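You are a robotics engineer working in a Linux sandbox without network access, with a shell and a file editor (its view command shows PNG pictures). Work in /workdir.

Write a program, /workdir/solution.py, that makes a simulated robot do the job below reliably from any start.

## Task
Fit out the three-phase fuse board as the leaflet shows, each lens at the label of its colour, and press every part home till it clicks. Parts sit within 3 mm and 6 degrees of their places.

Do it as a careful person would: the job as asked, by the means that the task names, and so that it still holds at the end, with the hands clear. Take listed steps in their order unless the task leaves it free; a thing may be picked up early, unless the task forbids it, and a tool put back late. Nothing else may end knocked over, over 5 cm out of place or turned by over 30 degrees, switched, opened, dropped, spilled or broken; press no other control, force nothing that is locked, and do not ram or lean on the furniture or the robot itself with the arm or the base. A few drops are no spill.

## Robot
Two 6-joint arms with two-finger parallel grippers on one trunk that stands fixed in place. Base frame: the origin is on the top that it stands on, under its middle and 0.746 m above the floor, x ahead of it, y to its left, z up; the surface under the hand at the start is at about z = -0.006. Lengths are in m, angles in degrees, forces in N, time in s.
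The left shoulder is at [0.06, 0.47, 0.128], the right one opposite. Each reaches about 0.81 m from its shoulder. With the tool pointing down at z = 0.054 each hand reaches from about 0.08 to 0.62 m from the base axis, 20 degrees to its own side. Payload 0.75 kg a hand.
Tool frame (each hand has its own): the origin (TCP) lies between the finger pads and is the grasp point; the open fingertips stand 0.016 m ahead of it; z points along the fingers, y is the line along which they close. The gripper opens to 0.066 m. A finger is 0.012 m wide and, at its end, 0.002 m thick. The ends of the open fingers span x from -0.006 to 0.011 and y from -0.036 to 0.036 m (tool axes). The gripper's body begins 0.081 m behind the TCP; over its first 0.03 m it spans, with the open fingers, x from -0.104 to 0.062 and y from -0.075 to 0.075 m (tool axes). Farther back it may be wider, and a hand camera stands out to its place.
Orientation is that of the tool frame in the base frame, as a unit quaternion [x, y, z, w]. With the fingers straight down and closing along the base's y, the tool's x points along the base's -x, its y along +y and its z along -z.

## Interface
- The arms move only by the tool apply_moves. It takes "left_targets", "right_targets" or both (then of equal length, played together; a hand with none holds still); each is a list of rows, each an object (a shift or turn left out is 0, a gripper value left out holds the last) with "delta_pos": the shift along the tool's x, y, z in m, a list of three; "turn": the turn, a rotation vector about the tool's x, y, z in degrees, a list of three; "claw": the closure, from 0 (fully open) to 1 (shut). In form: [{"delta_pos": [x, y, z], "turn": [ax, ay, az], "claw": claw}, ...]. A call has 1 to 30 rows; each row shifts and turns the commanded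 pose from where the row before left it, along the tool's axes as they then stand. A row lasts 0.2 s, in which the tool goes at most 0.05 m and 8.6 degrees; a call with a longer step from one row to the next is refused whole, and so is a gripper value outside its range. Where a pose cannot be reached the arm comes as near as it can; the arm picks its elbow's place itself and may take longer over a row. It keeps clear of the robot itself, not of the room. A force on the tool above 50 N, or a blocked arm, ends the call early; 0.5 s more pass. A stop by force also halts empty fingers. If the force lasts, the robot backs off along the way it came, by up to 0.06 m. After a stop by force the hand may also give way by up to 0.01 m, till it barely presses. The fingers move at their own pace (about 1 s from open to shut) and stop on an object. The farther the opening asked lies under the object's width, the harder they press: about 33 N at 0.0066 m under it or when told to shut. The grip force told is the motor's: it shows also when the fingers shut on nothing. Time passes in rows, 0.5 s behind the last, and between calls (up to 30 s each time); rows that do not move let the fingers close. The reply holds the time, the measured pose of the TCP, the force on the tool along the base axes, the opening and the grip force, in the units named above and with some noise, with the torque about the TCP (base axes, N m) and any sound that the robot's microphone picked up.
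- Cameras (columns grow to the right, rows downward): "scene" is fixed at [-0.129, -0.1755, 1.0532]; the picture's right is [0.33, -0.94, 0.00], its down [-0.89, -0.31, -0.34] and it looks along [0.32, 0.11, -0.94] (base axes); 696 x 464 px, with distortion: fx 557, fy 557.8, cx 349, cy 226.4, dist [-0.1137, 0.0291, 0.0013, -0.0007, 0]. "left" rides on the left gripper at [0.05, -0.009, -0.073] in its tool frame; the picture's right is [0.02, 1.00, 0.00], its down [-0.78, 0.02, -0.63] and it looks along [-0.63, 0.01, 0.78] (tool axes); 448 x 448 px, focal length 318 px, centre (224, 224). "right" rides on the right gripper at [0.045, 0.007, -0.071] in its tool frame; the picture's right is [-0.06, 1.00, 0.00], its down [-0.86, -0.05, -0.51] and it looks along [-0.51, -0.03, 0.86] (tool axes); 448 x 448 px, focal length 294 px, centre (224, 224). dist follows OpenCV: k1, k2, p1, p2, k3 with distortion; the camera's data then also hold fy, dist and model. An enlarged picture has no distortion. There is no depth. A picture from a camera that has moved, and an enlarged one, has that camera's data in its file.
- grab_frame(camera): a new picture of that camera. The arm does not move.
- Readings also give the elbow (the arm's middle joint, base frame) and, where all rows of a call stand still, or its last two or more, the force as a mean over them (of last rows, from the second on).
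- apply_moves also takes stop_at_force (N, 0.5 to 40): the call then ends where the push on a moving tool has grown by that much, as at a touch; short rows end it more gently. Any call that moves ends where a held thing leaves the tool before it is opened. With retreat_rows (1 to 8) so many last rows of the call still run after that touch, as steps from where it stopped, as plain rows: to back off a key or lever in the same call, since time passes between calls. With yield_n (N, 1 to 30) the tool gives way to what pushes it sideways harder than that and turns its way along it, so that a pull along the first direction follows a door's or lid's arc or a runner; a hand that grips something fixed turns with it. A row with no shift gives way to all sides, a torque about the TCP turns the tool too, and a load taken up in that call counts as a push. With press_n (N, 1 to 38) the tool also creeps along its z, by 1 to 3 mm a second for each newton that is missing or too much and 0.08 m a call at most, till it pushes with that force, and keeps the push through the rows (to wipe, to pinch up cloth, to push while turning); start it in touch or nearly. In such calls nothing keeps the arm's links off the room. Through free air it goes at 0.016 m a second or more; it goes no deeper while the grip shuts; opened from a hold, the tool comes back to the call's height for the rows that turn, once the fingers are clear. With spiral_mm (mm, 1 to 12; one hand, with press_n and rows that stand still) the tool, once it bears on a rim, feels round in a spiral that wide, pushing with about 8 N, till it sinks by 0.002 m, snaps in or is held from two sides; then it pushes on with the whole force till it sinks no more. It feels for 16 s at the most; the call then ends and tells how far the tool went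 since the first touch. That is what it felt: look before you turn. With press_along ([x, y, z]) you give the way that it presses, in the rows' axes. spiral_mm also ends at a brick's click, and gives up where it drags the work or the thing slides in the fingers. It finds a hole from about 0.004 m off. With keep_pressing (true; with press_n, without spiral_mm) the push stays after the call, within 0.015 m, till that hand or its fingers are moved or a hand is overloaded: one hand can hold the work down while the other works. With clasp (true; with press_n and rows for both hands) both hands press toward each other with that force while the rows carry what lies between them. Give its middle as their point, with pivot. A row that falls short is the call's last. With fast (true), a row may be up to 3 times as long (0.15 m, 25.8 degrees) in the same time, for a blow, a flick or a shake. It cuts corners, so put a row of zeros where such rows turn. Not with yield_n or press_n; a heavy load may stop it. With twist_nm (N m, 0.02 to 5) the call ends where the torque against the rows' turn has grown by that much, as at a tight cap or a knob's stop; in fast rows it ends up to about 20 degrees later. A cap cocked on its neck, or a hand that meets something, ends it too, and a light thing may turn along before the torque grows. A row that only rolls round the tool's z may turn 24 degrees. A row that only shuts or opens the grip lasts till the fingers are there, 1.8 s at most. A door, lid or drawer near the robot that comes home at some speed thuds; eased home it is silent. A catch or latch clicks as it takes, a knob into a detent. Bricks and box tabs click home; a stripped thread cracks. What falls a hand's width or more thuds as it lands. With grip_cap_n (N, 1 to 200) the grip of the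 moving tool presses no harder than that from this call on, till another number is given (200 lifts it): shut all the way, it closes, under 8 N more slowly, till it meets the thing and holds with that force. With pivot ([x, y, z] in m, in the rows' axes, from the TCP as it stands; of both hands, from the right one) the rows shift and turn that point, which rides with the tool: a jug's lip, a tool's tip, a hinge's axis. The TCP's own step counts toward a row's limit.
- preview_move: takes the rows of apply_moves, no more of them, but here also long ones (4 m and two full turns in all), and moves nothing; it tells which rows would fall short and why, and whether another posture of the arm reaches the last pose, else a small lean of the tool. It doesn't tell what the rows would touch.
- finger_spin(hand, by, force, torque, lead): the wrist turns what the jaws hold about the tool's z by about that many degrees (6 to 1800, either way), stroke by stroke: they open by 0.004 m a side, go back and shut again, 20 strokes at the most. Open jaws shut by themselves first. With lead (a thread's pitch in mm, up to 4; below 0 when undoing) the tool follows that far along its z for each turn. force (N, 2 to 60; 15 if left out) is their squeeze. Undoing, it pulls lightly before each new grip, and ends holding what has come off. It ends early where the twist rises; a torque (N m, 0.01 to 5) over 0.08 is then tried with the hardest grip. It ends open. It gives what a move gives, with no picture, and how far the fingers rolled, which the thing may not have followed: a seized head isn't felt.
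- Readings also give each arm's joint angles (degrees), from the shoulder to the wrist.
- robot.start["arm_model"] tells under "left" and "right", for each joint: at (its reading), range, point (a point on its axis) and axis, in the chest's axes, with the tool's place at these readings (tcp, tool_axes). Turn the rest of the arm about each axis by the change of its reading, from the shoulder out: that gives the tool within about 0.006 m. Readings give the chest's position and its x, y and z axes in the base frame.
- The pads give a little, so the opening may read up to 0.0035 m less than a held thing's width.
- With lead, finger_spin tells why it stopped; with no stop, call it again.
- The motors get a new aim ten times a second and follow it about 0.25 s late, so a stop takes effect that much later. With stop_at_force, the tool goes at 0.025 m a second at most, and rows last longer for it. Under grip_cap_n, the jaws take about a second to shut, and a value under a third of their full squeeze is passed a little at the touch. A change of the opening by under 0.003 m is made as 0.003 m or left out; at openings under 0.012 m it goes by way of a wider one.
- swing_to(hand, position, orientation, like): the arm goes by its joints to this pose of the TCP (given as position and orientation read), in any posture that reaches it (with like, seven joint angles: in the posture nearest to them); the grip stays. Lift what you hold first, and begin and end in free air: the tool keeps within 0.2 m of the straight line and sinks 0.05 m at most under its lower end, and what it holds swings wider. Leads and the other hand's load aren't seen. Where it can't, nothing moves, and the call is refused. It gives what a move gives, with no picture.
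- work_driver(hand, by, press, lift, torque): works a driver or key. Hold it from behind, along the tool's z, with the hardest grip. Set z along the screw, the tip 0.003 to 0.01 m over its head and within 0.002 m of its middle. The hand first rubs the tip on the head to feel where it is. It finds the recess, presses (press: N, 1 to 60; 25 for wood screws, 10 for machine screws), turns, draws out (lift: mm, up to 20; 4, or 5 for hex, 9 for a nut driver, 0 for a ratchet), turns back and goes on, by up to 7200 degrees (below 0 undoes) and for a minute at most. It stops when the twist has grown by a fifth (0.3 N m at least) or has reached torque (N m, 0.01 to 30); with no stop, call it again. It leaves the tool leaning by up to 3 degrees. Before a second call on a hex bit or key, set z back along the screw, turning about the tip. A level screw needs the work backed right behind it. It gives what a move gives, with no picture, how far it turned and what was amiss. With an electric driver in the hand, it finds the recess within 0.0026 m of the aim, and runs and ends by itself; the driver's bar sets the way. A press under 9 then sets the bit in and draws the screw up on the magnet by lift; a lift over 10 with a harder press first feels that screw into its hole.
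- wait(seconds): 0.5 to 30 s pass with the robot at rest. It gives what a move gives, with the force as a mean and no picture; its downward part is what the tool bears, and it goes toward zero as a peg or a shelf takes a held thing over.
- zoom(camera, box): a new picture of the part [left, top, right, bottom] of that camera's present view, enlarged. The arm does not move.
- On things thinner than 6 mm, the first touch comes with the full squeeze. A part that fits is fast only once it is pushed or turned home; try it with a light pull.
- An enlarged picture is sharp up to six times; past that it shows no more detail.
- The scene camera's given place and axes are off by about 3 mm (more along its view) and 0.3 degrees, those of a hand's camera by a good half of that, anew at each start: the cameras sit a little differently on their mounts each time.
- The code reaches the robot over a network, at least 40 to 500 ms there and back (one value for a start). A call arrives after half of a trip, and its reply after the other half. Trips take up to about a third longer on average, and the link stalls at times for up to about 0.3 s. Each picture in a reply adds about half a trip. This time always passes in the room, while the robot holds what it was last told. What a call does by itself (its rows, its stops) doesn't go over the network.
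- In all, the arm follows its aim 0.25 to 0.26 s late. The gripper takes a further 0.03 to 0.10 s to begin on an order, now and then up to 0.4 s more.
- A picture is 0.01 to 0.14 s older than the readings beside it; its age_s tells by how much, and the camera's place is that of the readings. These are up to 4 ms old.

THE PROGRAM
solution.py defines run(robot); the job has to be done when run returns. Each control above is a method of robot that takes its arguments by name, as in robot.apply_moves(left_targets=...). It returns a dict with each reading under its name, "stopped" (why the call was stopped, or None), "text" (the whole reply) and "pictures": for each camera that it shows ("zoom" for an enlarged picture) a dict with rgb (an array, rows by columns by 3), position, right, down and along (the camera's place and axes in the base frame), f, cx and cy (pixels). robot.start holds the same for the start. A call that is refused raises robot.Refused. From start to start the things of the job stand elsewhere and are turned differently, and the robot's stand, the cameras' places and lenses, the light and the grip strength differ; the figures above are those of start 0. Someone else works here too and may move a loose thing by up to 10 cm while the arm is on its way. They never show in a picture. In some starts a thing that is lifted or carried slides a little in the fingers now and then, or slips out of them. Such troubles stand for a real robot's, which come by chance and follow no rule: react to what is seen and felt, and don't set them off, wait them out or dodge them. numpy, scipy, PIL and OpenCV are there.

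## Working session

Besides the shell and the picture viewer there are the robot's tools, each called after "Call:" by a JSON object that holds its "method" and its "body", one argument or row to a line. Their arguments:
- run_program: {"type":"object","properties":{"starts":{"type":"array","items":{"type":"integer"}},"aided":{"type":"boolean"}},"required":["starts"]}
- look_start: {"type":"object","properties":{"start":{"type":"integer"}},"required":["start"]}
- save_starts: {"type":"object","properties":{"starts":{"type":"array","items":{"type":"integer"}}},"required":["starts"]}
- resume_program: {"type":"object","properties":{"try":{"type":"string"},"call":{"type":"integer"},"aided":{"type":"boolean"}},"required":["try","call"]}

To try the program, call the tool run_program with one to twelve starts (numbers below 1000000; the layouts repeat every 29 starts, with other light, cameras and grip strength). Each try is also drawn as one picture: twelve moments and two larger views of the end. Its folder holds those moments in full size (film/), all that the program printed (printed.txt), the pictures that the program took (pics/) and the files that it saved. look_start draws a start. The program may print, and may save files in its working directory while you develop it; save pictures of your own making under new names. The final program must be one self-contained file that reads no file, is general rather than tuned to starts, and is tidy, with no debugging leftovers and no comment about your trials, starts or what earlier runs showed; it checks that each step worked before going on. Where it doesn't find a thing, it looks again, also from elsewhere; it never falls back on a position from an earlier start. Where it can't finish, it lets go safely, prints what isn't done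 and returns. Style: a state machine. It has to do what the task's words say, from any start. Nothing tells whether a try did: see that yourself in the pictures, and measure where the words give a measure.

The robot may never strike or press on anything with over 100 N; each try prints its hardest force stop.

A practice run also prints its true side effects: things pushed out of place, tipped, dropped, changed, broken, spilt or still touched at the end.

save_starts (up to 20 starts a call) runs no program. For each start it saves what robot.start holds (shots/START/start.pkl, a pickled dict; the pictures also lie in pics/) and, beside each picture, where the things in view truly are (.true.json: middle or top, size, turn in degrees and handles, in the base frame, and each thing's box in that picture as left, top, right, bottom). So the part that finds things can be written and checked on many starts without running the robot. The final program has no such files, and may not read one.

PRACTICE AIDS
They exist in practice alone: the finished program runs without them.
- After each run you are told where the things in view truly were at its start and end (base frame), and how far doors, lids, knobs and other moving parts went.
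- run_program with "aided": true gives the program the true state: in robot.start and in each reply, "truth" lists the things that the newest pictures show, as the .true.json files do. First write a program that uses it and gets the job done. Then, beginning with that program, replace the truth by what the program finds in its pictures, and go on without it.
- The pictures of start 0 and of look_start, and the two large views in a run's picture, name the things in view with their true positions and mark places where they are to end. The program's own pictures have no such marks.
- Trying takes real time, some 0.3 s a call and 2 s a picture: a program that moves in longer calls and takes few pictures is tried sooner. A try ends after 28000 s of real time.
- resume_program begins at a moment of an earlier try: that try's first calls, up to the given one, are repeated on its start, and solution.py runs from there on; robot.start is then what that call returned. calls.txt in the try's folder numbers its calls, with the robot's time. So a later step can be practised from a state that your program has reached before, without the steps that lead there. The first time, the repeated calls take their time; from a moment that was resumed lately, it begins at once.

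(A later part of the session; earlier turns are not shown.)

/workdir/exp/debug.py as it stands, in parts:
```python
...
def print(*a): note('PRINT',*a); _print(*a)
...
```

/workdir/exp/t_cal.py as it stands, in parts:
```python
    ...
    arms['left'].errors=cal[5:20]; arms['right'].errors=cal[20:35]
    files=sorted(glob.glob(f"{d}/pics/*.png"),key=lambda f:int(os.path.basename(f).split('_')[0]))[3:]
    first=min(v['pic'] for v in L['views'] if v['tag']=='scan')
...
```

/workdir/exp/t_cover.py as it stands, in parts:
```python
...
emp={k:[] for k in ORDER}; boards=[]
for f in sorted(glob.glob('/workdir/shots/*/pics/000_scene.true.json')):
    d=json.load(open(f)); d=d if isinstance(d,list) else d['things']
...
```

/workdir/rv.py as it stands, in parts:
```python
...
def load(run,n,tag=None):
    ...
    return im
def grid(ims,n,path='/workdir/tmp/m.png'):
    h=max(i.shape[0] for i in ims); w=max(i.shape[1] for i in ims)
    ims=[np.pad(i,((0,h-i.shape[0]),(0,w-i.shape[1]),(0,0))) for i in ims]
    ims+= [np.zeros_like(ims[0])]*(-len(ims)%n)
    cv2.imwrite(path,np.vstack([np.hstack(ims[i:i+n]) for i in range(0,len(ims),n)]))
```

Call:
{"method": "run_program", "body": {
  "starts": [46,51,52,53,54,55,56,57,58,59,60,61],
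  "aided": true
}}

```text
start 46: the program ran to its end; ended at 899 s after 533 calls; force stops 0; side effects: none; picture: runs/017_start46/film.png
truly, at the start (base frame, m): porcelain fuse base middle [0.281, 0.424, 0.016], turned -169.0 degrees; porcelain fuse base middle [0.193, 0.386, 0.022], turned 135.0 degrees; porcelain fuse base middle [0.412, 0.273, 0.023], turned 37.0 degrees; panel lamp body middle [0.472, -0.162, 0.028], turned -66.0 degrees; panel lamp body middle [0.334, -0.291, 0.028], turned 116.0 degrees; panel lamp body middle [0.466, -0.26, 0.028], turned 95.0 degrees; porcelain fuse carrier middle [0.136, 0.287, 0.013], turned 151.0 degrees; porcelain fuse carrier middle [0.337, 0.284, 0.025], turned 42.0 degrees; porcelain fuse carrier middle [0.272, 0.222, 0.027], turned 108.0 degrees; lamp lens middle [0.267, -0.235, 0.018], turned -153.0 degrees; lamp lens middle [0.26, -0.317, 0.018], turned 10.0 degrees; lamp lens middle [0.318, -0.157, 0.018], turned 134.0 degrees; three-phase fuse board middle [0.34, 0.044, 0.028], turned -84.0 degrees; fuse board kit board middle [0.34, 0.044, 0.013], turned -84.0 degrees; fuse board leaflet middle [0.589, 0.137, 0.13], turned -84.0 degrees; yellow link plug middle [0.222, 0.552, -0.001], turned 99.0 degrees
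truly, at the end (base frame, m): porcelain fuse base middle [0.32, -0.031, 0.057], turned 96.0 degrees; porcelain fuse base middle [0.312, 0.041, 0.057], turned 97.0 degrees; porcelain fuse base middle [0.305, 0.112, 0.057], turned 96.0 degrees; panel lamp body middle [0.399, -0.022, 0.048], turned 60.0 degrees; panel lamp body middle [0.384, 0.12, 0.048], turned -55.0 degrees; panel lamp body middle [0.391, 0.049, 0.048], turned 40.0 degrees; porcelain fuse carrier middle [0.32, -0.031, 0.08], turned -84.0 degrees; porcelain fuse carrier middle [0.305, 0.112, 0.08], turned 96.0 degrees; porcelain fuse carrier middle [0.312, 0.041, 0.08], turned -83.0 degrees; lamp lens middle [0.384, 0.12, 0.071], turned -147.0 degrees; lamp lens middle [0.391, 0.049, 0.071], turned -60.0 degrees; lamp lens middle [0.399, -0.022, 0.071], turned -39.0 degrees; yellow link plug middle [0.231, -0.464, -0.001], turned 126.0 degrees; yellow link plug middle [0.339, -0.466, -0.001], turned 161.0 degrees; yellow link plug middle [0.222, 0.552, -0.001], turned 99.0 degrees; yellow link lead middle [0.318, -0.402, -0.004]

start 51: the program ran to its end; ended at 778 s after 585 calls; force stops 0; side effects: none; picture: runs/017_start51/film.png
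truly, at the start (base frame, m): porcelain fuse base middle [0.512, 0.27, 0.014], turned -165.0 degrees; porcelain fuse base middle [0.346, 0.315, 0.023], turned -12.0 degrees; porcelain fuse base middle [0.338, 0.143, 0.023], turned -1.0 degrees; panel lamp body middle [0.411, -0.239, 0.03], turned -119.0 degrees; panel lamp body middle [0.279, -0.42, 0.019], turned 141.0 degrees; panel lamp body middle [0.437, -0.332, 0.03], turned 129.0 degrees; porcelain fuse carrier middle [0.174, 0.247, 0.017], turned 113.0 degrees; porcelain fuse carrier middle [0.18, 0.308, 0.018], turned 102.0 degrees; porcelain fuse carrier middle [0.273, 0.167, 0.029], turned -23.0 degrees; lamp lens middle [0.166, -0.296, 0.015], turned 153.0 degrees; lamp lens middle [0.304, -0.245, 0.021], turned -161.0 degrees; lamp lens middle [0.203, -0.375, 0.021], turned -149.0 degrees; three-phase fuse board middle [0.324, -0.026, 0.03], turned -92.0 degrees; fuse board kit board middle [0.324, -0.026, 0.015], turned -92.0 degrees; fuse board leaflet middle [0.579, -0.026, 0.137], turned -94.0 degrees; yellow link plug middle [0.206, 0.4, 0.001], turned 89.0 degrees
truly, at the end (base frame, m): porcelain fuse base middle [0.293, -0.095, 0.059], turned 88.0 degrees; porcelain fuse base middle [0.296, -0.025, 0.059], turned -92.0 degrees; porcelain fuse base middle [0.299, 0.046, 0.059], turned -93.0 degrees; panel lamp body middle [0.378, 0.043, 0.05], turned 147.0 degrees; panel lamp body middle [0.372, -0.099, 0.05], turned -146.0 degrees; panel lamp body middle [0.375, -0.028, 0.05], turned 130.0 degrees; porcelain fuse carrier middle [0.293, -0.095, 0.082], turned 88.0 degrees; porcelain fuse carrier middle [0.296, -0.025, 0.082], turned 88.0 degrees; porcelain fuse carrier middle [0.299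, 0.046, 0.082], turned 87.0 degrees; lamp lens middle [0.378, 0.043, 0.073], turned -52.0 degrees; lamp lens middle [0.375, -0.028, 0.073], turned -161.0 degrees; lamp lens middle [0.372, -0.099, 0.073], turned 48.0 degrees; yellow link lead middle [0.284, 0.438, -0.001]; yellow link plug middle [0.206, 0.4, 0.001], turned 89.0 degrees; yellow link lead middle [0.266, -0.546, -0.001]; yellow link plug middle [0.234, -0.573, 0.001], turned 68.0 degrees

start 52: the program ran to its end; ended at 661 s after 500 calls; force stops 0; side effects: none; picture: runs/017_start52/film.png
truly, at the start (base frame, m): porcelain fuse base middle [0.472, 0.276, 0.02], turned 121.0 degrees; porcelain fuse base middle [0.376, 0.369, 0.02], turned 32.0 degrees; porcelain fuse base middle [0.378, 0.206, 0.028], turned -66.0 degrees; panel lamp body middle [0.42, -0.184, 0.034], turned -73.0 degrees; panel lamp body middle [0.477, -0.324, 0.032], turned -8.0 degrees; panel lamp body middle [0.209, -0.133, 0.021], turned -167.0 degrees; porcelain fuse carrier middle [0.187, 0.232, 0.023], turned 154.0 degrees; porcelain fuse carrier middle [0.17, 0.364, 0.018], turned 163.0 degrees; porcelain fuse carrier middle [0.276, 0.161, 0.031], turned -5.0 degrees; lamp lens middle [0.343, -0.262, 0.023], turned -19.0 degrees; lamp lens middle [0.27, -0.31, 0.023], turned 74.0 degrees; lamp lens middle [0.358, -0.171, 0.023], turned 79.0 degrees; three-phase fuse board middle [0.351, -0.02, 0.032], turned -85.0 degrees; fuse board kit board middle [0.351, -0.02, 0.017], turned -85.0 degrees; fuse board leaflet middle [0.611, -0.033, 0.124], turned -88.0 degrees; yellow link plug middle [0.303, -0.507, 0.004], turned 66.0 degrees
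truly, at the end (base frame, m): porcelain fuse base middle [0.324, -0.023, 0.06], turned 96.0 degrees; porcelain fuse base middle [0.331, -0.093, 0.06], turned 95.0 degrees; porcelain fuse base middle [0.317, 0.046, 0.06], turned -85.0 degrees; panel lamp body middle [0.394, 0.053, 0.052], turned -68.0 degrees; panel lamp body middle [0.401, -0.016, 0.052], turned -62.0 degrees; panel lamp body middle [0.408, -0.085, 0.052], turned -162.0 degrees; porcelain fuse carrier middle [0.324, -0.023, 0.083], turned -84.0 degrees; porcelain fuse carrier middle [0.33, -0.093, 0.083], turned -85.0 degrees; porcelain fuse carrier middle [0.318, 0.046, 0.083], turned -85.0 degrees; lamp lens middle [0.394, 0.053, 0.074], turned -41.0 degrees; lamp lens middle [0.401, -0.016, 0.074], turned 139.0 degrees; lamp lens middle [0.408, -0.085, 0.074], turned 14.0 degrees; yellow link plug middle [0.212, 0.498, 0.004], turned 129.0 degrees; yellow link plug middle [0.303, -0.507, 0.004], turned 66.0 degrees; yellow link lead middle [0.261, 0.549, 0.001]; yellow link plug middle [0.167, 0.561, 0.004], turned 87.0 degrees

start 53: the program ran to its end; ended at 676 s after 481 calls; force stops 1, the hardest at 50 N; side effects: none; picture: runs/017_start53/film.png
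truly, at the start (base frame, m): porcelain fuse base middle [0.511, 0.313, 0.015], turned -116.0 degrees; porcelain fuse base middle [0.327, 0.357, 0.015], turned -1.0 degrees; porcelain fuse base middle [0.383, 0.222, 0.023], turned 105.0 degrees; panel lamp body middle [0.336, -0.264, 0.027], turned -151.0 degrees; panel lamp body middle [0.407, -0.279, 0.028], turned 18.0 degrees; panel lamp body middle [0.179, -0.185, 0.016], turned -110.0 degrees; porcelain fuse carrier middle [0.218, 0.299, 0.015], turned -116.0 degrees; porcelain fuse carrier middle [0.182, -0.066, 0.013], turned -99.0 degrees; porcelain fuse carrier middle [0.305, 0.174, 0.026], turned 2.0 degrees; lamp lens middle [0.261, -0.237, 0.017], turned 180.0 degrees; lamp lens middle [0.275, -0.171, 0.017], turned -144.0 degrees; lamp lens middle [0.22, -0.326, 0.017], turned 110.0 degrees; three-phase fuse board middle [0.346, -0.018, 0.027], turned -95.0 degrees; fuse board kit board middle [0.346, -0.018, 0.012], turned -95.0 degrees; fuse board leaflet middle [0.591, -0.099, 0.125], turned -97.0 degrees
truly, at the end (base frame, m): porcelain fuse base middle [0.318, -0.016, 0.055], turned -95.0 degrees; porcelain fuse base middle [0.312, -0.085, 0.055], turned -95.0 degrees; porcelain fuse base middle [0.325, 0.053, 0.055], turned -95.0 degrees; panel lamp body middle [0.395, -0.023, 0.047], turned -158.0 degrees; panel lamp body middle [0.402, 0.046, 0.047], turned 57.0 degrees; panel lamp body middle [0.388, -0.092, 0.047], turned -116.0 degrees; porcelain fuse carrier middle [0.311, -0.085, 0.078], turned 85.0 degrees; porcelain fuse carrier middle [0.318, -0.016, 0.078], turned -95.0 degrees; porcelain fuse carrier middle [0.325, 0.053, 0.078], turned -95.0 degrees; lamp lens middle [0.402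, 0.046, 0.069], turned 53.0 degrees; lamp lens middle [0.395, -0.023, 0.069], turned -90.0 degrees; lamp lens middle [0.388, -0.092, 0.069], turned 119.0 degrees; yellow link plug middle [0.245, 0.507, -0.001], turned 100.0 degrees; yellow link plug middle [0.214, -0.516, -0.001], turned 59.0 degrees; yellow link lead middle [0.336, 0.526, -0.004]; yellow link plug middle [0.286, 0.587, -0.001], turned 61.0 degrees

start 54: the program ran to its end; ended at 868 s after 506 calls; force stops 1, the hardest at 50 N; side effects: none; picture: runs/017_start54/film.png
truly, at the start (base frame, m): porcelain fuse base middle [0.246, 0.431, 0.018], turned 5.0 degrees; porcelain fuse base middle [0.446, 0.336, 0.018], turned -122.0 degrees; porcelain fuse base middle [0.378, 0.259, 0.027], turned -42.0 degrees; panel lamp body middle [0.444, -0.137, 0.031], turned -122.0 degrees; panel lamp body middle [0.23, -0.017, 0.03], turned 17.0 degrees; panel lamp body middle [0.361, -0.336, 0.019], turned 114.0 degrees; porcelain fuse carrier middle [0.325, 0.405, 0.023], turned 77.0 degrees; porcelain fuse carrier middle [0.268, 0.23, 0.03], turned 23.0 degrees; lamp lens middle [0.24, -0.209, 0.021], turned 110.0 degrees; lamp lens middle [0.284, -0.359, 0.009], turned 52.0 degrees; lamp lens middle [0.318, -0.156, 0.021], turned -45.0 degrees; three-phase fuse board middle [0.344, 0.048, 0.03], turned -85.0 degrees; fuse board kit board middle [0.344, 0.048, 0.015], turned -85.0 degrees; fuse board leaflet middle [0.607, 0.025, 0.121], turned -85.0 degrees; yellow link plug middle [0.188, 0.602, 0.002], turned 153.0 degrees; yellow link plug middle [0.133, 0.599, 0.002], turned 147.0 degrees
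truly, at the end (base frame, m): porcelain fuse base middle [0.317, 0.045, 0.059], turned -85.0 degrees; porcelain fuse base middle [0.323, -0.025, 0.059], turned -84.0 degrees; porcelain fuse base middle [0.311, 0.115, 0.059], turned -85.0 degrees; panel lamp body middle [0.394, 0.052, 0.05], turned -45.0 degrees; panel lamp body middle [0.388, 0.122, 0.05], turned 21.0 degrees; panel lamp body middle [0.401, -0.018, 0.05], turned 77.0 degrees; porcelain fuse carrier middle [0.317, 0.045, 0.082], turned 95.0 degrees; porcelain fuse carrier middle [0.323, -0.025, 0.082], turned 96.0 degrees; lamp lens middle [0.388, 0.122, 0.072], turned 116.0 degrees; lamp lens middle [0.394, 0.052, 0.072], turned -33.0 degrees; lamp lens middle [0.401, -0.018, 0.072], turned -176.0 degrees; yellow link plug middle [0.253, -0.463, 0.002], turned 82.0 degrees; yellow link plug middle [0.235, -0.481, 0.002], turned 68.0 degrees; yellow link lead middle [0.314, -0.493, 0.0]; yellow link plug middle [0.188, 0.602, 0.002], turned 153.0 degrees; yellow link plug middle [0.133, 0.599, 0.002], turned 147.0 degrees

start 55: the program ran to its end; ended at 626 s after 486 calls; force stops 0; side effects: none; picture: runs/017_start55/film.png
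truly, at the start (base frame, m): porcelain fuse base middle [0.227, 0.482, 0.007], turned 78.0 degrees; porcelain fuse base middle [0.342, 0.405, 0.019], turned -137.0 degrees; porcelain fuse base middle [0.38, 0.305, 0.016], turned 105.0 degrees; panel lamp body middle [0.43, -0.086, 0.023], turned 122.0 degrees; panel lamp body middle [0.191, -0.021, 0.023], turned 116.0 degrees; panel lamp body middle [0.171, -0.143, 0.011], turned 97.0 degrees; porcelain fuse carrier middle [0.245, 0.397, 0.022], turned -88.0 degrees; porcelain fuse carrier middle [0.14, 0.311, 0.004], turned -146.0 degrees; porcelain fuse carrier middle [0.278, 0.302, 0.016], turned 81.0 degrees; lamp lens middle [0.28, -0.15, 0.013], turned 10.0 degrees; lamp lens middle [0.262, -0.098, 0.013], turned -106.0 degrees; lamp lens middle [0.233, -0.194, 0.013], turned -120.0 degrees; three-phase fuse board middle [0.31, 0.087, 0.022], turned -88.0 degrees; fuse board kit board middle [0.31, 0.087, 0.008], turned -88.0 degrees; fuse board leaflet middle [0.568, 0.089, 0.131], turned -88.0 degrees; yellow link lead middle [0.232, 0.603, -0.008]
truly, at the end (base frame, m): porcelain fuse base middle [0.285, 0.017, 0.05], turned -88.0 degrees; porcelain fuse base middle [0.283, 0.086, 0.05], turned -89.0 degrees; porcelain fuse base middle [0.281, 0.154, 0.05], turned -89.0 degrees; panel lamp body middle [0.361, 0.019, 0.042], turned -132.0 degrees; panel lamp body middle [0.357, 0.156, 0.042], turned 118.0 degrees; panel lamp body middle [0.359, 0.088, 0.042], turned 144.0 degrees; porcelain fuse carrier middle [0.285, 0.017, 0.072], turned -88.0 degrees; porcelain fuse carrier middle [0.282, 0.154, 0.072], turned -89.0 degrees; porcelain fuse carrier middle [0.283, 0.086, 0.073], turned -89.0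 degrees; lamp lens middle [0.357, 0.156, 0.063], turned -20.0 degrees; lamp lens middle [0.359, 0.088, 0.063], turned 151.0 degrees; lamp lens middle [0.361, 0.019, 0.063], turned 61.0 degrees; yellow link plug middle [0.212, -0.457, -0.005], turned 90.0 degrees; yellow link lead middle [0.274, -0.43, -0.008]; yellow link plug middle [0.185, -0.425, -0.005], turned 82.0 degrees; yellow link lead middle [0.232, 0.603, -0.008]

start 56: the program ran to its end; ended at 625 s after 431 calls; force stops 0; side effects: none; picture: runs/017_start56/film.png
truly, at the start (base frame, m): porcelain fuse base middle [0.339, 0.332, 0.016], turned -173.0 degrees; porcelain fuse base middle [0.448, 0.365, 0.013], turned -29.0 degrees; porcelain fuse base middle [0.359, 0.173, 0.021], turned -32.0 degrees; panel lamp body middle [0.384, -0.187, 0.027], turned -139.0 degrees; panel lamp body middle [0.442, -0.399, 0.013], turned -151.0 degrees; panel lamp body middle [0.417, -0.33, 0.025], turned 28.0 degrees; porcelain fuse carrier middle [0.22, 0.277, 0.018], turned -54.0 degrees; porcelain fuse carrier middle [0.181, -0.033, 0.007], turned 166.0 degrees; porcelain fuse carrier middle [0.276, 0.177, 0.024], turned 8.0 degrees; lamp lens middle [0.256, -0.293, 0.015], turned -128.0 degrees; lamp lens middle [0.329, -0.197, 0.015], turned 141.0 degrees; three-phase fuse board middle [0.333, -0.003, 0.024], turned -90.0 degrees; fuse board kit board middle [0.333, -0.003, 0.01], turned -90.0 degrees; fuse board leaflet middle [0.587, -0.017, 0.135], turned -90.0 degrees; yellow link plug middle [0.218, 0.505, -0.003], turned 90.0 degrees; yellow link lead middle [0.301, 0.518, -0.005]
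truly, at the end (base frame, m): porcelain fuse base middle [0.306, 0.063, 0.052], turned 90.0 degrees; porcelain fuse base middle [0.307, -0.071, 0.052], turned 90.0 degrees; porcelain fuse base middle [0.306, -0.004, 0.052], turned -90.0 degrees; panel lamp body middle [0.381, -0.004, 0.043], turned -138.0 degrees; panel lamp body middle [0.381, -0.071, 0.043], turned -151.0 degrees; panel lamp body middle [0.381, 0.063, 0.043], turned 59.0 degrees; porcelain fuse carrier middle [0.306, 0.063, 0.073], turned 90.0 degrees; porcelain fuse carrier middle [0.307, -0.071, 0.073], turned 90.0 degrees; porcelain fuse carrier middle [0.307, -0.004, 0.073], turned -90.0 degrees; lamp lens middle [0.381, 0.063, 0.065], turned -6.0 degrees; lamp lens middle [0.381, -0.004, 0.065], turned -58.0 degrees; lamp lens middle [0.381, -0.071, 0.065], turned 142.0 degrees; yellow link plug middle [0.218, 0.505, -0.003], turned 90.0 degrees; yellow link plug middle [0.242, -0.517, -0.003], turned 95.0 degrees; yellow link plug middle [0.23, 0.52, -0.003], turned 106.0 degrees; yellow link lead middle [0.301, 0.518, -0.005]

start 57: the program ran to its end; ended at 628 s after 457 calls; force stops 0; side effects: none; picture: runs/017_start57/film.png
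truly, at the start (base frame, m): porcelain fuse base middle [0.435, 0.299, 0.017], turned -41.0 degrees; porcelain fuse base middle [0.389, 0.191, 0.025], turned 85.0 degrees; porcelain fuse base middle [0.4, 0.122, 0.025], turned 82.0 degrees; panel lamp body middle [0.351, -0.221, 0.031], turned 109.0 degrees; panel lamp body middle [0.196, -0.053, 0.029], turned -56.0 degrees; panel lamp body middle [0.312, -0.305, 0.03], turned 104.0 degrees; porcelain fuse carrier middle [0.28, 0.35, 0.011], turned 31.0 degrees; porcelain fuse carrier middle [0.188, 0.299, 0.011], turned 139.0 degrees; porcelain fuse carrier middle [0.278, 0.137, 0.028], turned -95.0 degrees; lamp lens middle [0.263, -0.211, 0.02], turned 40.0 degrees; lamp lens middle [0.184, -0.438, 0.009], turned 154.0 degrees; lamp lens middle [0.245, -0.284, 0.02], turned 13.0 degrees; three-phase fuse board middle [0.317, -0.047, 0.029], turned -95.0 degrees; fuse board kit board middle [0.317, -0.047, 0.015], turned -95.0 degrees; fuse board leaflet middle [0.573, -0.039, 0.13], turned -99.0 degrees; yellow link plug middle [0.293, 0.43, 0.002], turned 145.0 degrees
truly, at the end (base frame, m): porcelain fuse base middle [0.291, -0.045, 0.056], turned -95.0 degrees; porcelain fuse base middle [0.285, -0.111, 0.056], turned -95.0 degrees; porcelain fuse base middle [0.297, 0.022, 0.056], turned -95.0 degrees; panel lamp body middle [0.365, -0.051, 0.048], turned 105.0 degrees; panel lamp body middle [0.371, 0.015, 0.048], turned -61.0 degrees; panel lamp body middle [0.359, -0.118, 0.048], turned 98.0 degrees; porcelain fuse carrier middle [0.285, -0.111, 0.077], turned 85.0 degrees; porcelain fuse carrier middle [0.291, -0.045, 0.077], turned 85.0 degrees; porcelain fuse carrier middle [0.297, 0.022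, 0.078], turned -95.0 degrees; lamp lens middle [0.371, 0.015, 0.069], turned -100.0 degrees; lamp lens middle [0.365, -0.051, 0.069], turned -14.0 degrees; lamp lens middle [0.359, -0.118, 0.069], turned 13.0 degrees; yellow link plug middle [0.207, 0.48, 0.002], turned 115.0 degrees; yellow link plug middle [0.293, 0.43, 0.002], turned 145.0 degrees; yellow link lead middle [0.299, 0.51, -0.001]; yellow link plug middle [0.178, -0.522, 0.002], turned 26.0 degrees

start 58: the program ran to its end; ended at 745 s after 479 calls; force stops 0; side effects: none; picture: runs/017_start58/film.png
truly, at the start (base frame, m): porcelain fuse base middle [0.274, 0.27, 0.015], turned 150.0 degrees; porcelain fuse base middle [0.383, 0.148, 0.023], turned -89.0 degrees; porcelain fuse base middle [0.384, 0.083, 0.023], turned -89.0 degrees; panel lamp body middle [0.441, -0.256, 0.027], turned 14.0 degrees; panel lamp body middle [0.448, -0.457, 0.027], turned 22.0 degrees; panel lamp body middle [0.196, -0.313, 0.016], turned -99.0 degrees; porcelain fuse carrier middle [0.179, -0.083, 0.014], turned 135.0 degrees; porcelain fuse carrier middle [0.271, 0.112, 0.02], turned 91.0 degrees; porcelain fuse carrier middle [0.275, 0.078, 0.026], turned -89.0 degrees; lamp lens middle [0.243, -0.378, 0.018], turned 43.0 degrees; lamp lens middle [0.254, -0.489, 0.006], turned -155.0 degrees; lamp lens middle [0.283, -0.316, 0.018], turned 94.0 degrees; three-phase fuse board middle [0.337, -0.104, 0.027], turned -89.0 degrees; fuse board kit board middle [0.337, -0.104, 0.012], turned -89.0 degrees; fuse board leaflet middle [0.584, -0.158, 0.123], turned -88.0 degrees; yellow link lead middle [0.251, 0.388, -0.003]
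truly, at the end (base frame, m): porcelain fuse base middle [0.309, -0.035, 0.055], turned 91.0 degrees; porcelain fuse base middle [0.31, -0.104, 0.055], turned 91.0 degrees; porcelain fuse base middle [0.312, -0.173, 0.055], turned 91.0 degrees; porcelain fuse carrier middle [0.312, -0.173, 0.077], turned 91.0 degrees; porcelain fuse carrier middle [0.31, -0.104, 0.077], turned -89.0 degrees; porcelain fuse carrier middle [0.308, -0.035, 0.077], turned -89.0 degrees; lamp lens middle [0.385, -0.033, 0.068], turned 45.0 degrees; lamp lens middle [0.387, -0.102, 0.068], turned 103.0 degrees; lamp lens middle [0.388, -0.171, 0.068], turned -144.0 degrees; yellow link plug middle [0.192, 0.443, -0.001], turned 70.0 degrees; yellow link lead middle [0.251, 0.388, -0.003]; yellow link plug middle [0.179, 0.384, -0.001], turned 88.0 degrees; yellow link plug middle [0.237, -0.645, -0.001], turned 82.0 degrees; yellow link lead middle [0.296, -0.647, -0.001]; yellow link plug middle [0.211, -0.664, -0.001], turned 89.0 degrees; three-phase fuse board middle [0.337, -0.103, 0.027], turned -89.0 degrees

start 59: the program ran to its end; ended at 874 s after 542 calls; force stops 0; side effects: none; picture: runs/017_start59/film.png
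truly, at the start (base frame, m): porcelain fuse base middle [0.416, 0.356, 0.024], turned 4.0 degrees; porcelain fuse base middle [0.373, 0.269, 0.02], turned 80.0 degrees; porcelain fuse base middle [0.434, 0.195, 0.022], turned 113.0 degrees; panel lamp body middle [0.445, -0.176, 0.028], turned -52.0 degrees; panel lamp body middle [0.476, -0.23, 0.028], turned 78.0 degrees; panel lamp body middle [0.441, -0.297, 0.028], turned 20.0 degrees; porcelain fuse carrier middle [0.301, 0.391, 0.02], turned 54.0 degrees; porcelain fuse carrier middle [0.172, 0.339, 0.013], turned 128.0 degrees; porcelain fuse carrier middle [0.286, 0.188, 0.02], turned -56.0 degrees; lamp lens middle [0.292, -0.266, 0.018], turned -65.0 degrees; lamp lens middle [0.3, -0.169, 0.018], turned -170.0 degrees; lamp lens middle [0.231, -0.286, 0.018], turned -168.0 degrees; three-phase fuse board middle [0.341, 0.032, 0.027], turned -89.0 degrees; fuse board kit board middle [0.341, 0.032, 0.012], turned -89.0 degrees; fuse board leaflet middle [0.598, 0.035, 0.136], turned -89.0 degrees
truly, at the end (base frame, m): porcelain fuse base middle [0.313, -0.042, 0.057], turned -89.0 degrees; porcelain fuse base middle [0.311, 0.102, 0.057], turned -89.0 degrees; porcelain fuse base middle [0.312, 0.03, 0.057], turned -89.0 degrees; panel lamp body middle [0.391, 0.103, 0.048], turned 71.0 degrees; panel lamp body middle [0.392, 0.031, 0.048], turned 19.0 degrees; panel lamp body middle [0.393, -0.041, 0.048], turned 22.0 degrees; porcelain fuse carrier middle [0.311, 0.102, 0.08], turned -89.0 degrees; porcelain fuse carrier middle [0.313, -0.042, 0.08], turned -89.0 degrees; porcelain fuse carrier middle [0.312, 0.03, 0.08], turned -89.0 degrees; lamp lens middle [0.391, 0.103, 0.071], turned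 160.0 degrees; lamp lens middle [0.392, 0.031, 0.071], turned 115.0 degrees; lamp lens middle [0.393, -0.041, 0.071], turned -167.0 degrees; yellow link plug middle [0.264, -0.52, -0.002], turned 121.0 degrees; yellow link plug middle [0.198, 0.543, -0.002], turned 93.0 degrees; yellow link plug middle [0.271, -0.554, -0.002], turned 133.0 degrees; yellow link lead middle [0.326, -0.489, -0.005]

start 60: the program ran to its end; ended at 641 s after 483 calls; force stops 0; side effects: none; picture: runs/017_start60/film.png
truly, at the start (base frame, m): porcelain fuse base middle [0.462, 0.249, 0.02], turned -62.0 degrees; porcelain fuse base middle [0.203, -0.031, 0.026], turned 179.0 degrees; porcelain fuse base middle [0.367, 0.153, 0.025], turned 79.0 degrees; panel lamp body middle [0.399, -0.245, 0.032], turned 148.0 degrees; panel lamp body middle [0.42, -0.42, 0.032], turned -166.0 degrees; panel lamp body middle [0.396, -0.331, 0.032], turned 65.0 degrees; porcelain fuse carrier middle [0.323, 0.263, 0.025], turned 25.0 degrees; porcelain fuse carrier middle [0.246, 0.25, 0.025], turned 164.0 degrees; porcelain fuse carrier middle [0.277, 0.124, 0.031], turned -16.0 degrees; lamp lens middle [0.298, -0.245, 0.022], turned -157.0 degrees; lamp lens middle [0.174, -0.379, 0.022], turned -6.0 degrees; lamp lens middle [0.262, -0.279, 0.022], turned -52.0 degrees; three-phase fuse board middle [0.321, -0.06, 0.031], turned -94.0 degrees; fuse board kit board middle [0.321, -0.06, 0.017], turned -94.0 degrees; fuse board leaflet middle [0.572, -0.113, 0.124], turned -91.0 degrees; yellow link plug middle [0.258, 0.425, 0.004], turned 110.0 degrees
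truly, at the end (base frame, m): porcelain fuse base middle [0.299, 0.008, 0.059], turned -94.0 degrees; porcelain fuse base middle [0.29, -0.126, 0.059], turned 86.0 degrees; porcelain fuse base middle [0.294, -0.059, 0.059], turned 86.0 degrees; panel lamp body middle [0.373, 0.003, 0.05], turned -96.0 degrees; panel lamp body middle [0.364, -0.131, 0.05], turned -170.0 degrees; panel lamp body middle [0.369, -0.064, 0.05], turned 60.0 degrees; porcelain fuse carrier middle [0.29, -0.126, 0.081], turned 86.0 degrees; porcelain fuse carrier middle [0.294, -0.059, 0.081], turned 86.0 degrees; porcelain fuse carrier middle [0.299, 0.008, 0.08], turned -94.0 degrees; lamp lens middle [0.373, 0.003, 0.072], turned -130.0 degrees; lamp lens middle [0.369, -0.064, 0.072], turned 149.0 degrees; lamp lens middle [0.364, -0.131, 0.072], turned 65.0 degrees; yellow link plug middle [0.258, 0.425, 0.004], turned 110.0 degrees; yellow link plug middle [0.253, 0.53, 0.004], turned 53.0 degrees; yellow link lead middle [0.326, 0.466, 0.001]; yellow link plug middle [0.198, -0.582, 0.004], turned 29.0 degrees

start 61: the program ran to its end; ended at 853 s after 574 calls; force stops 0; side effects: none; picture: runs/017_start61/film.png
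truly, at the start (base frame, m): porcelain fuse base middle [0.464, 0.439, 0.012], turned 56.0 degrees; porcelain fuse base middle [0.195, 0.348, 0.012], turned -124.0 degrees; porcelain fuse base middle [0.429, 0.251, 0.017], turned 109.0 degrees; panel lamp body middle [0.419, -0.111, 0.025], turned 69.0 degrees; panel lamp body middle [0.427, -0.19, 0.024], turned 7.0 degrees; panel lamp body middle [0.465, -0.279, 0.013], turned -111.0 degrees; porcelain fuse carrier middle [0.312, 0.373, 0.017], turned 14.0 degrees; porcelain fuse carrier middle [0.21, 0.421, 0.017], turned -20.0 degrees; porcelain fuse carrier middle [0.308, 0.26, 0.017], turned -55.0 degrees; lamp lens middle [0.23, -0.135, 0.014], turned 66.0 degrees; lamp lens middle [0.276, -0.253, 0.014], turned 5.0 degrees; lamp lens middle [0.316, -0.105, 0.014], turned 178.0 degrees; three-phase fuse board middle [0.336, 0.096, 0.023], turned -89.0 degrees; fuse board kit board middle [0.336, 0.096, 0.009], turned -89.0 degrees; fuse board leaflet middle [0.602, 0.157, 0.117], turned -85.0 degrees; yellow link lead middle [0.267, 0.668, -0.007]
truly, at the end (base frame, m): porcelain fuse base middle [0.308, 0.093, 0.051], turned -89.0 degrees; porcelain fuse base middle [0.309, 0.025, 0.051], turned -89.0 degrees; porcelain fuse base middle [0.307, 0.161, 0.051], turned -89.0 degrees; panel lamp body middle [0.384, 0.094, 0.043], turned -172.0 degrees; panel lamp body middle [0.385, 0.026, 0.043], turned 144.0 degrees; panel lamp body middle [0.383, 0.162, 0.043], turned -116.0 degrees; porcelain fuse carrier middle [0.307, 0.161, 0.073], turned -89.0 degrees; porcelain fuse carrier middle [0.308, 0.093, 0.073], turned 91.0 degrees; porcelain fuse carrier middle [0.309, 0.025, 0.074], turned -89.0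 degrees; lamp lens middle [0.383, 0.162, 0.065], turned 158.0 degrees; lamp lens middle [0.384, 0.094, 0.065], turned -128.0 degrees; lamp lens middle [0.385, 0.026, 0.065], turned 103.0 degrees; yellow link plug middle [0.245, -0.479, -0.004], turned 100.0 degrees; yellow link plug middle [0.234, -0.446, -0.004], turned 94.0 degrees; yellow link lead middle [0.308, -0.439, -0.005]; three-phase fuse board middle [0.335, 0.093, 0.023], turned -89.0 degrees
```

```bash
cd /workdir && cat > sm.sh <<'EOF'
#!/bin/bash
# one-paragraph summary of every start in a run: sm.sh 017
for d in runs/$1_start*; do s=${d##*start}
echo "$s: $(grep -c 'All twelve' $d/log.txt)ok $(grep -c 'set down' $d/log.txt)dn $(grep -c 'STATE press' $d/log.txt)pr $(grep -c '^  peck' $d/log.txt)pk $(grep -c '^  search' $d/log.txt)se $(grep -c 'STATE approach' $d/log.txt)ap $(grep -c '^  meet' $d/log.txt)ho | $(grep -nE "PRINT|pop'|thud|left the tool|its limit|robot's body|gone" $d/log.txt | grep -v 'All twelve' | sed -E "s/: +/:/; s/\[.*(pop|thud|left the tool|limit at [0-9]+|robot's body).*/\1/; s/PRINT //" | cut -c1-70 | tr '\n' '|' | cut -c1-600)"
done
EOF
chmod +x sm.sh; ./sm.sh 017
```

```text
46: 1ok 5dn 2pr 12pk 9se 20ap 0ho | 93:robot's body|94:grasp: the left arm was stopped|101:robot's body|102:grasp: the left arm was stopped|
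51: 1ok 5dn 2pr 18pk 5se 19ap 0ho | 399:left the tool|400:align: the left arm was stopped on its way|471:insert: the fuse carrier does not enter its seat|
52: 1ok 4dn 1pr 17pk 3se 17ap 0ho | 
53: 1ok 3dn 1pr 12pk 5se 17ap 0ho | 174:limit at 50|296:align: the fuse carrier does not come over its seat|
54: 1ok 3dn 2pr 15pk 6se 16ap 0ho | 298:limit at 50|
55: 1ok 3dn 0pr 18pk 3se 16ap 0ho | 126:insert: the fuse base does not enter its seat|
56: 1ok 3dn 0pr 12pk 4se 15ap 0ho | 
57: 1ok 3dn 0pr 12pk 4se 16ap 1ho | 
58: 1ok 4dn 1pr 14pk 3se 16ap 0ho | 
59: 1ok 5dn 1pr 14pk 8se 22ap 0ho | 
60: 1ok 3dn 2pr 15pk 4se 15ap 0ho | 
61: 1ok 7dn 3pr 13pk 5se 23ap 0ho | 423:left the tool|424:align: the left arm was stopped on its way|
```

View /workdir/runs/017_start54/film.png

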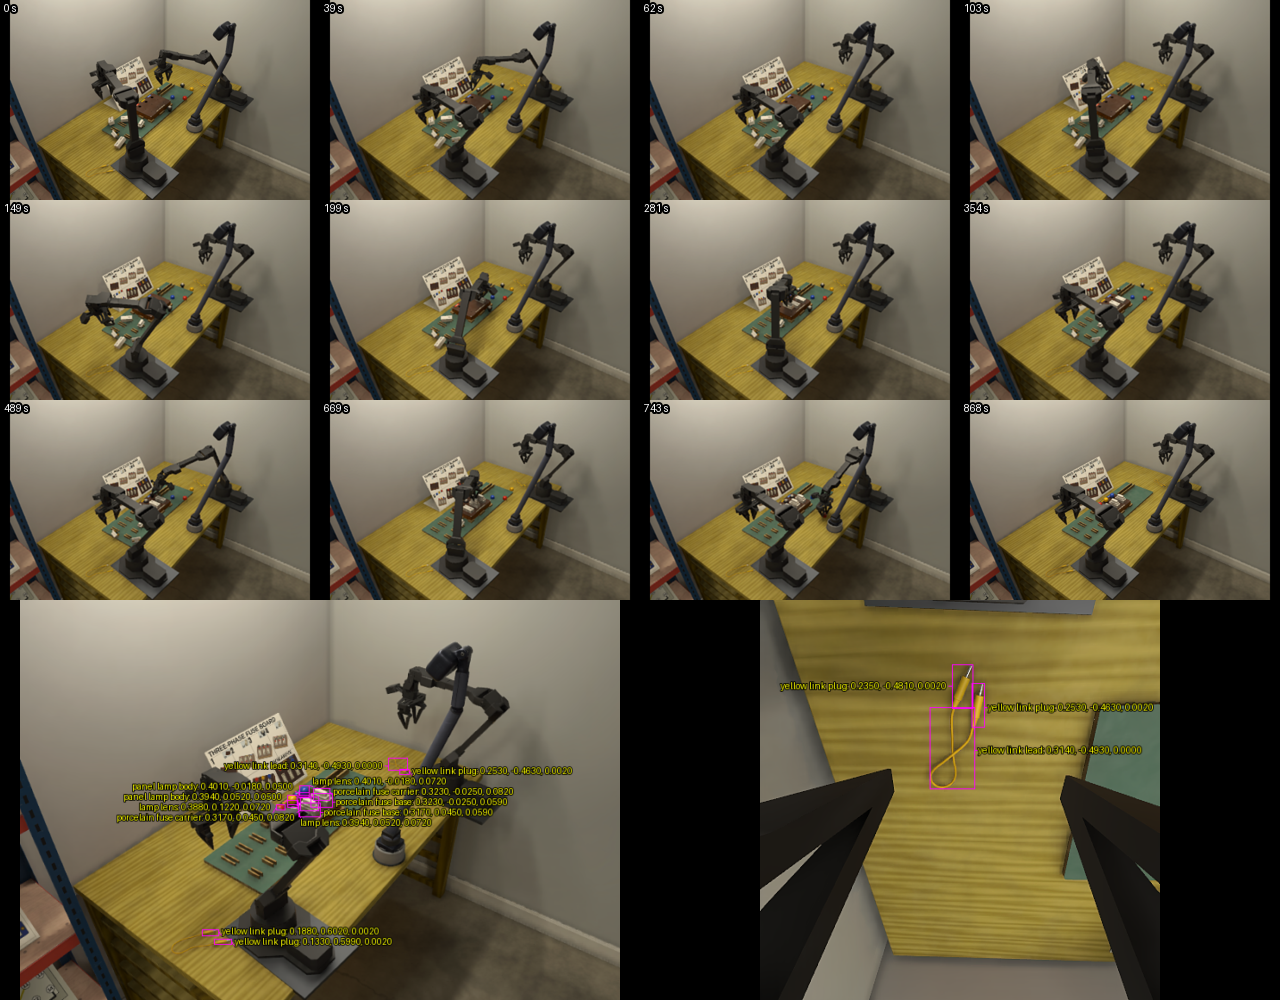

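```bash
cd /workdir && grep -h labels runs/01[567]_start*/log.txt | cut -c1-17 | sort | uniq -c; cat > last.py <<'EOF'
"""montage of the last picture that each start of a run took: last.py 017"""
import sys,glob,os,cv2,numpy as np
ims=[]
for d in sorted(glob.glob(f'/workdir/runs/{sys.argv[1]}_start*'),key=lambda d:int(d.split('start')[1])):
    f=sorted(glob.glob(d+'/pics/*.png'),key=lambda f:int(os.path.basename(f).split('_')[0]))[-1]
    im=cv2.resize(cv2.imread(f),(336,336),interpolation=cv2.INTER_AREA); cv2.putText(im,d.split('start')[1],(4,20),0,0.7,(255,0,255),2); ims.append(im)
ims+=[ims[0]*0]*(-len(ims)%4)
cv2.imwrite('/workdir/tmp/m.png',np.vstack([np.hstack(ims[i:i+4]) for i in range(0,len(ims),4)]))
EOF
python3 last.py 017
```

```text
     36   labels (0 1 2) 
```

View /workdir/tmp/m.png

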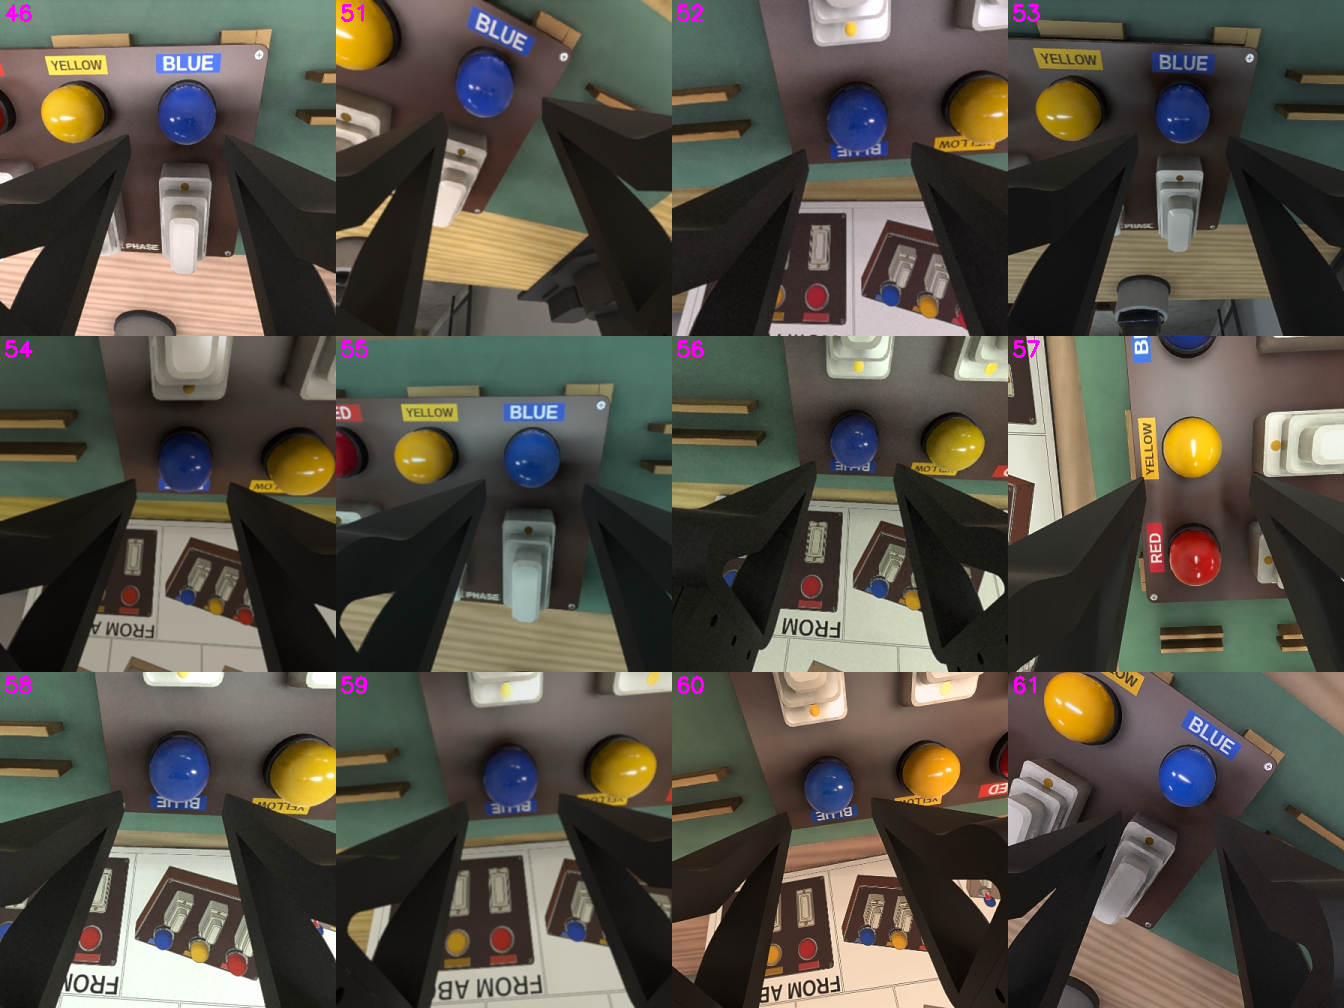

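```bash
cd /workdir && python3 - <<'EOF'
import glob,json,cv2,numpy as np
ims=[]
for s in range(40):
    f=f'shots/{s}/pics/000_scene'
    try: d=json.load(open(f+'.true.json'))
    except: continue
    d=d if isinstance(d,list) else d['things']
    t=[t for t in d if 'leaflet' in t['name']]
    if not t: continue
    k=[k for k in t[0] if 'box' in k][0]; l,tp,r,b=[int(x) for x in t[0][k]]
    im=cv2.imread(f+'.png')[max(tp,0):b,max(l,0):r]
    if im.shape[0]<60: continue
    im=cv2.resize(im,(330,230),interpolation=cv2.INTER_CUBIC); cv2.putText(im,str(s),(4,20),0,0.6,(255,0,255),2); ims.append(im)
print(len(ims)); ims=ims[::2][:16]; ims+=[ims[0]*0]*(-len(ims)%4)
cv2.imwrite('tmp/m.png',np.vstack([np.hstack(ims[i:i+4]) for i in range(0,len(ims),4)]))
EOF
```

```text
35
```

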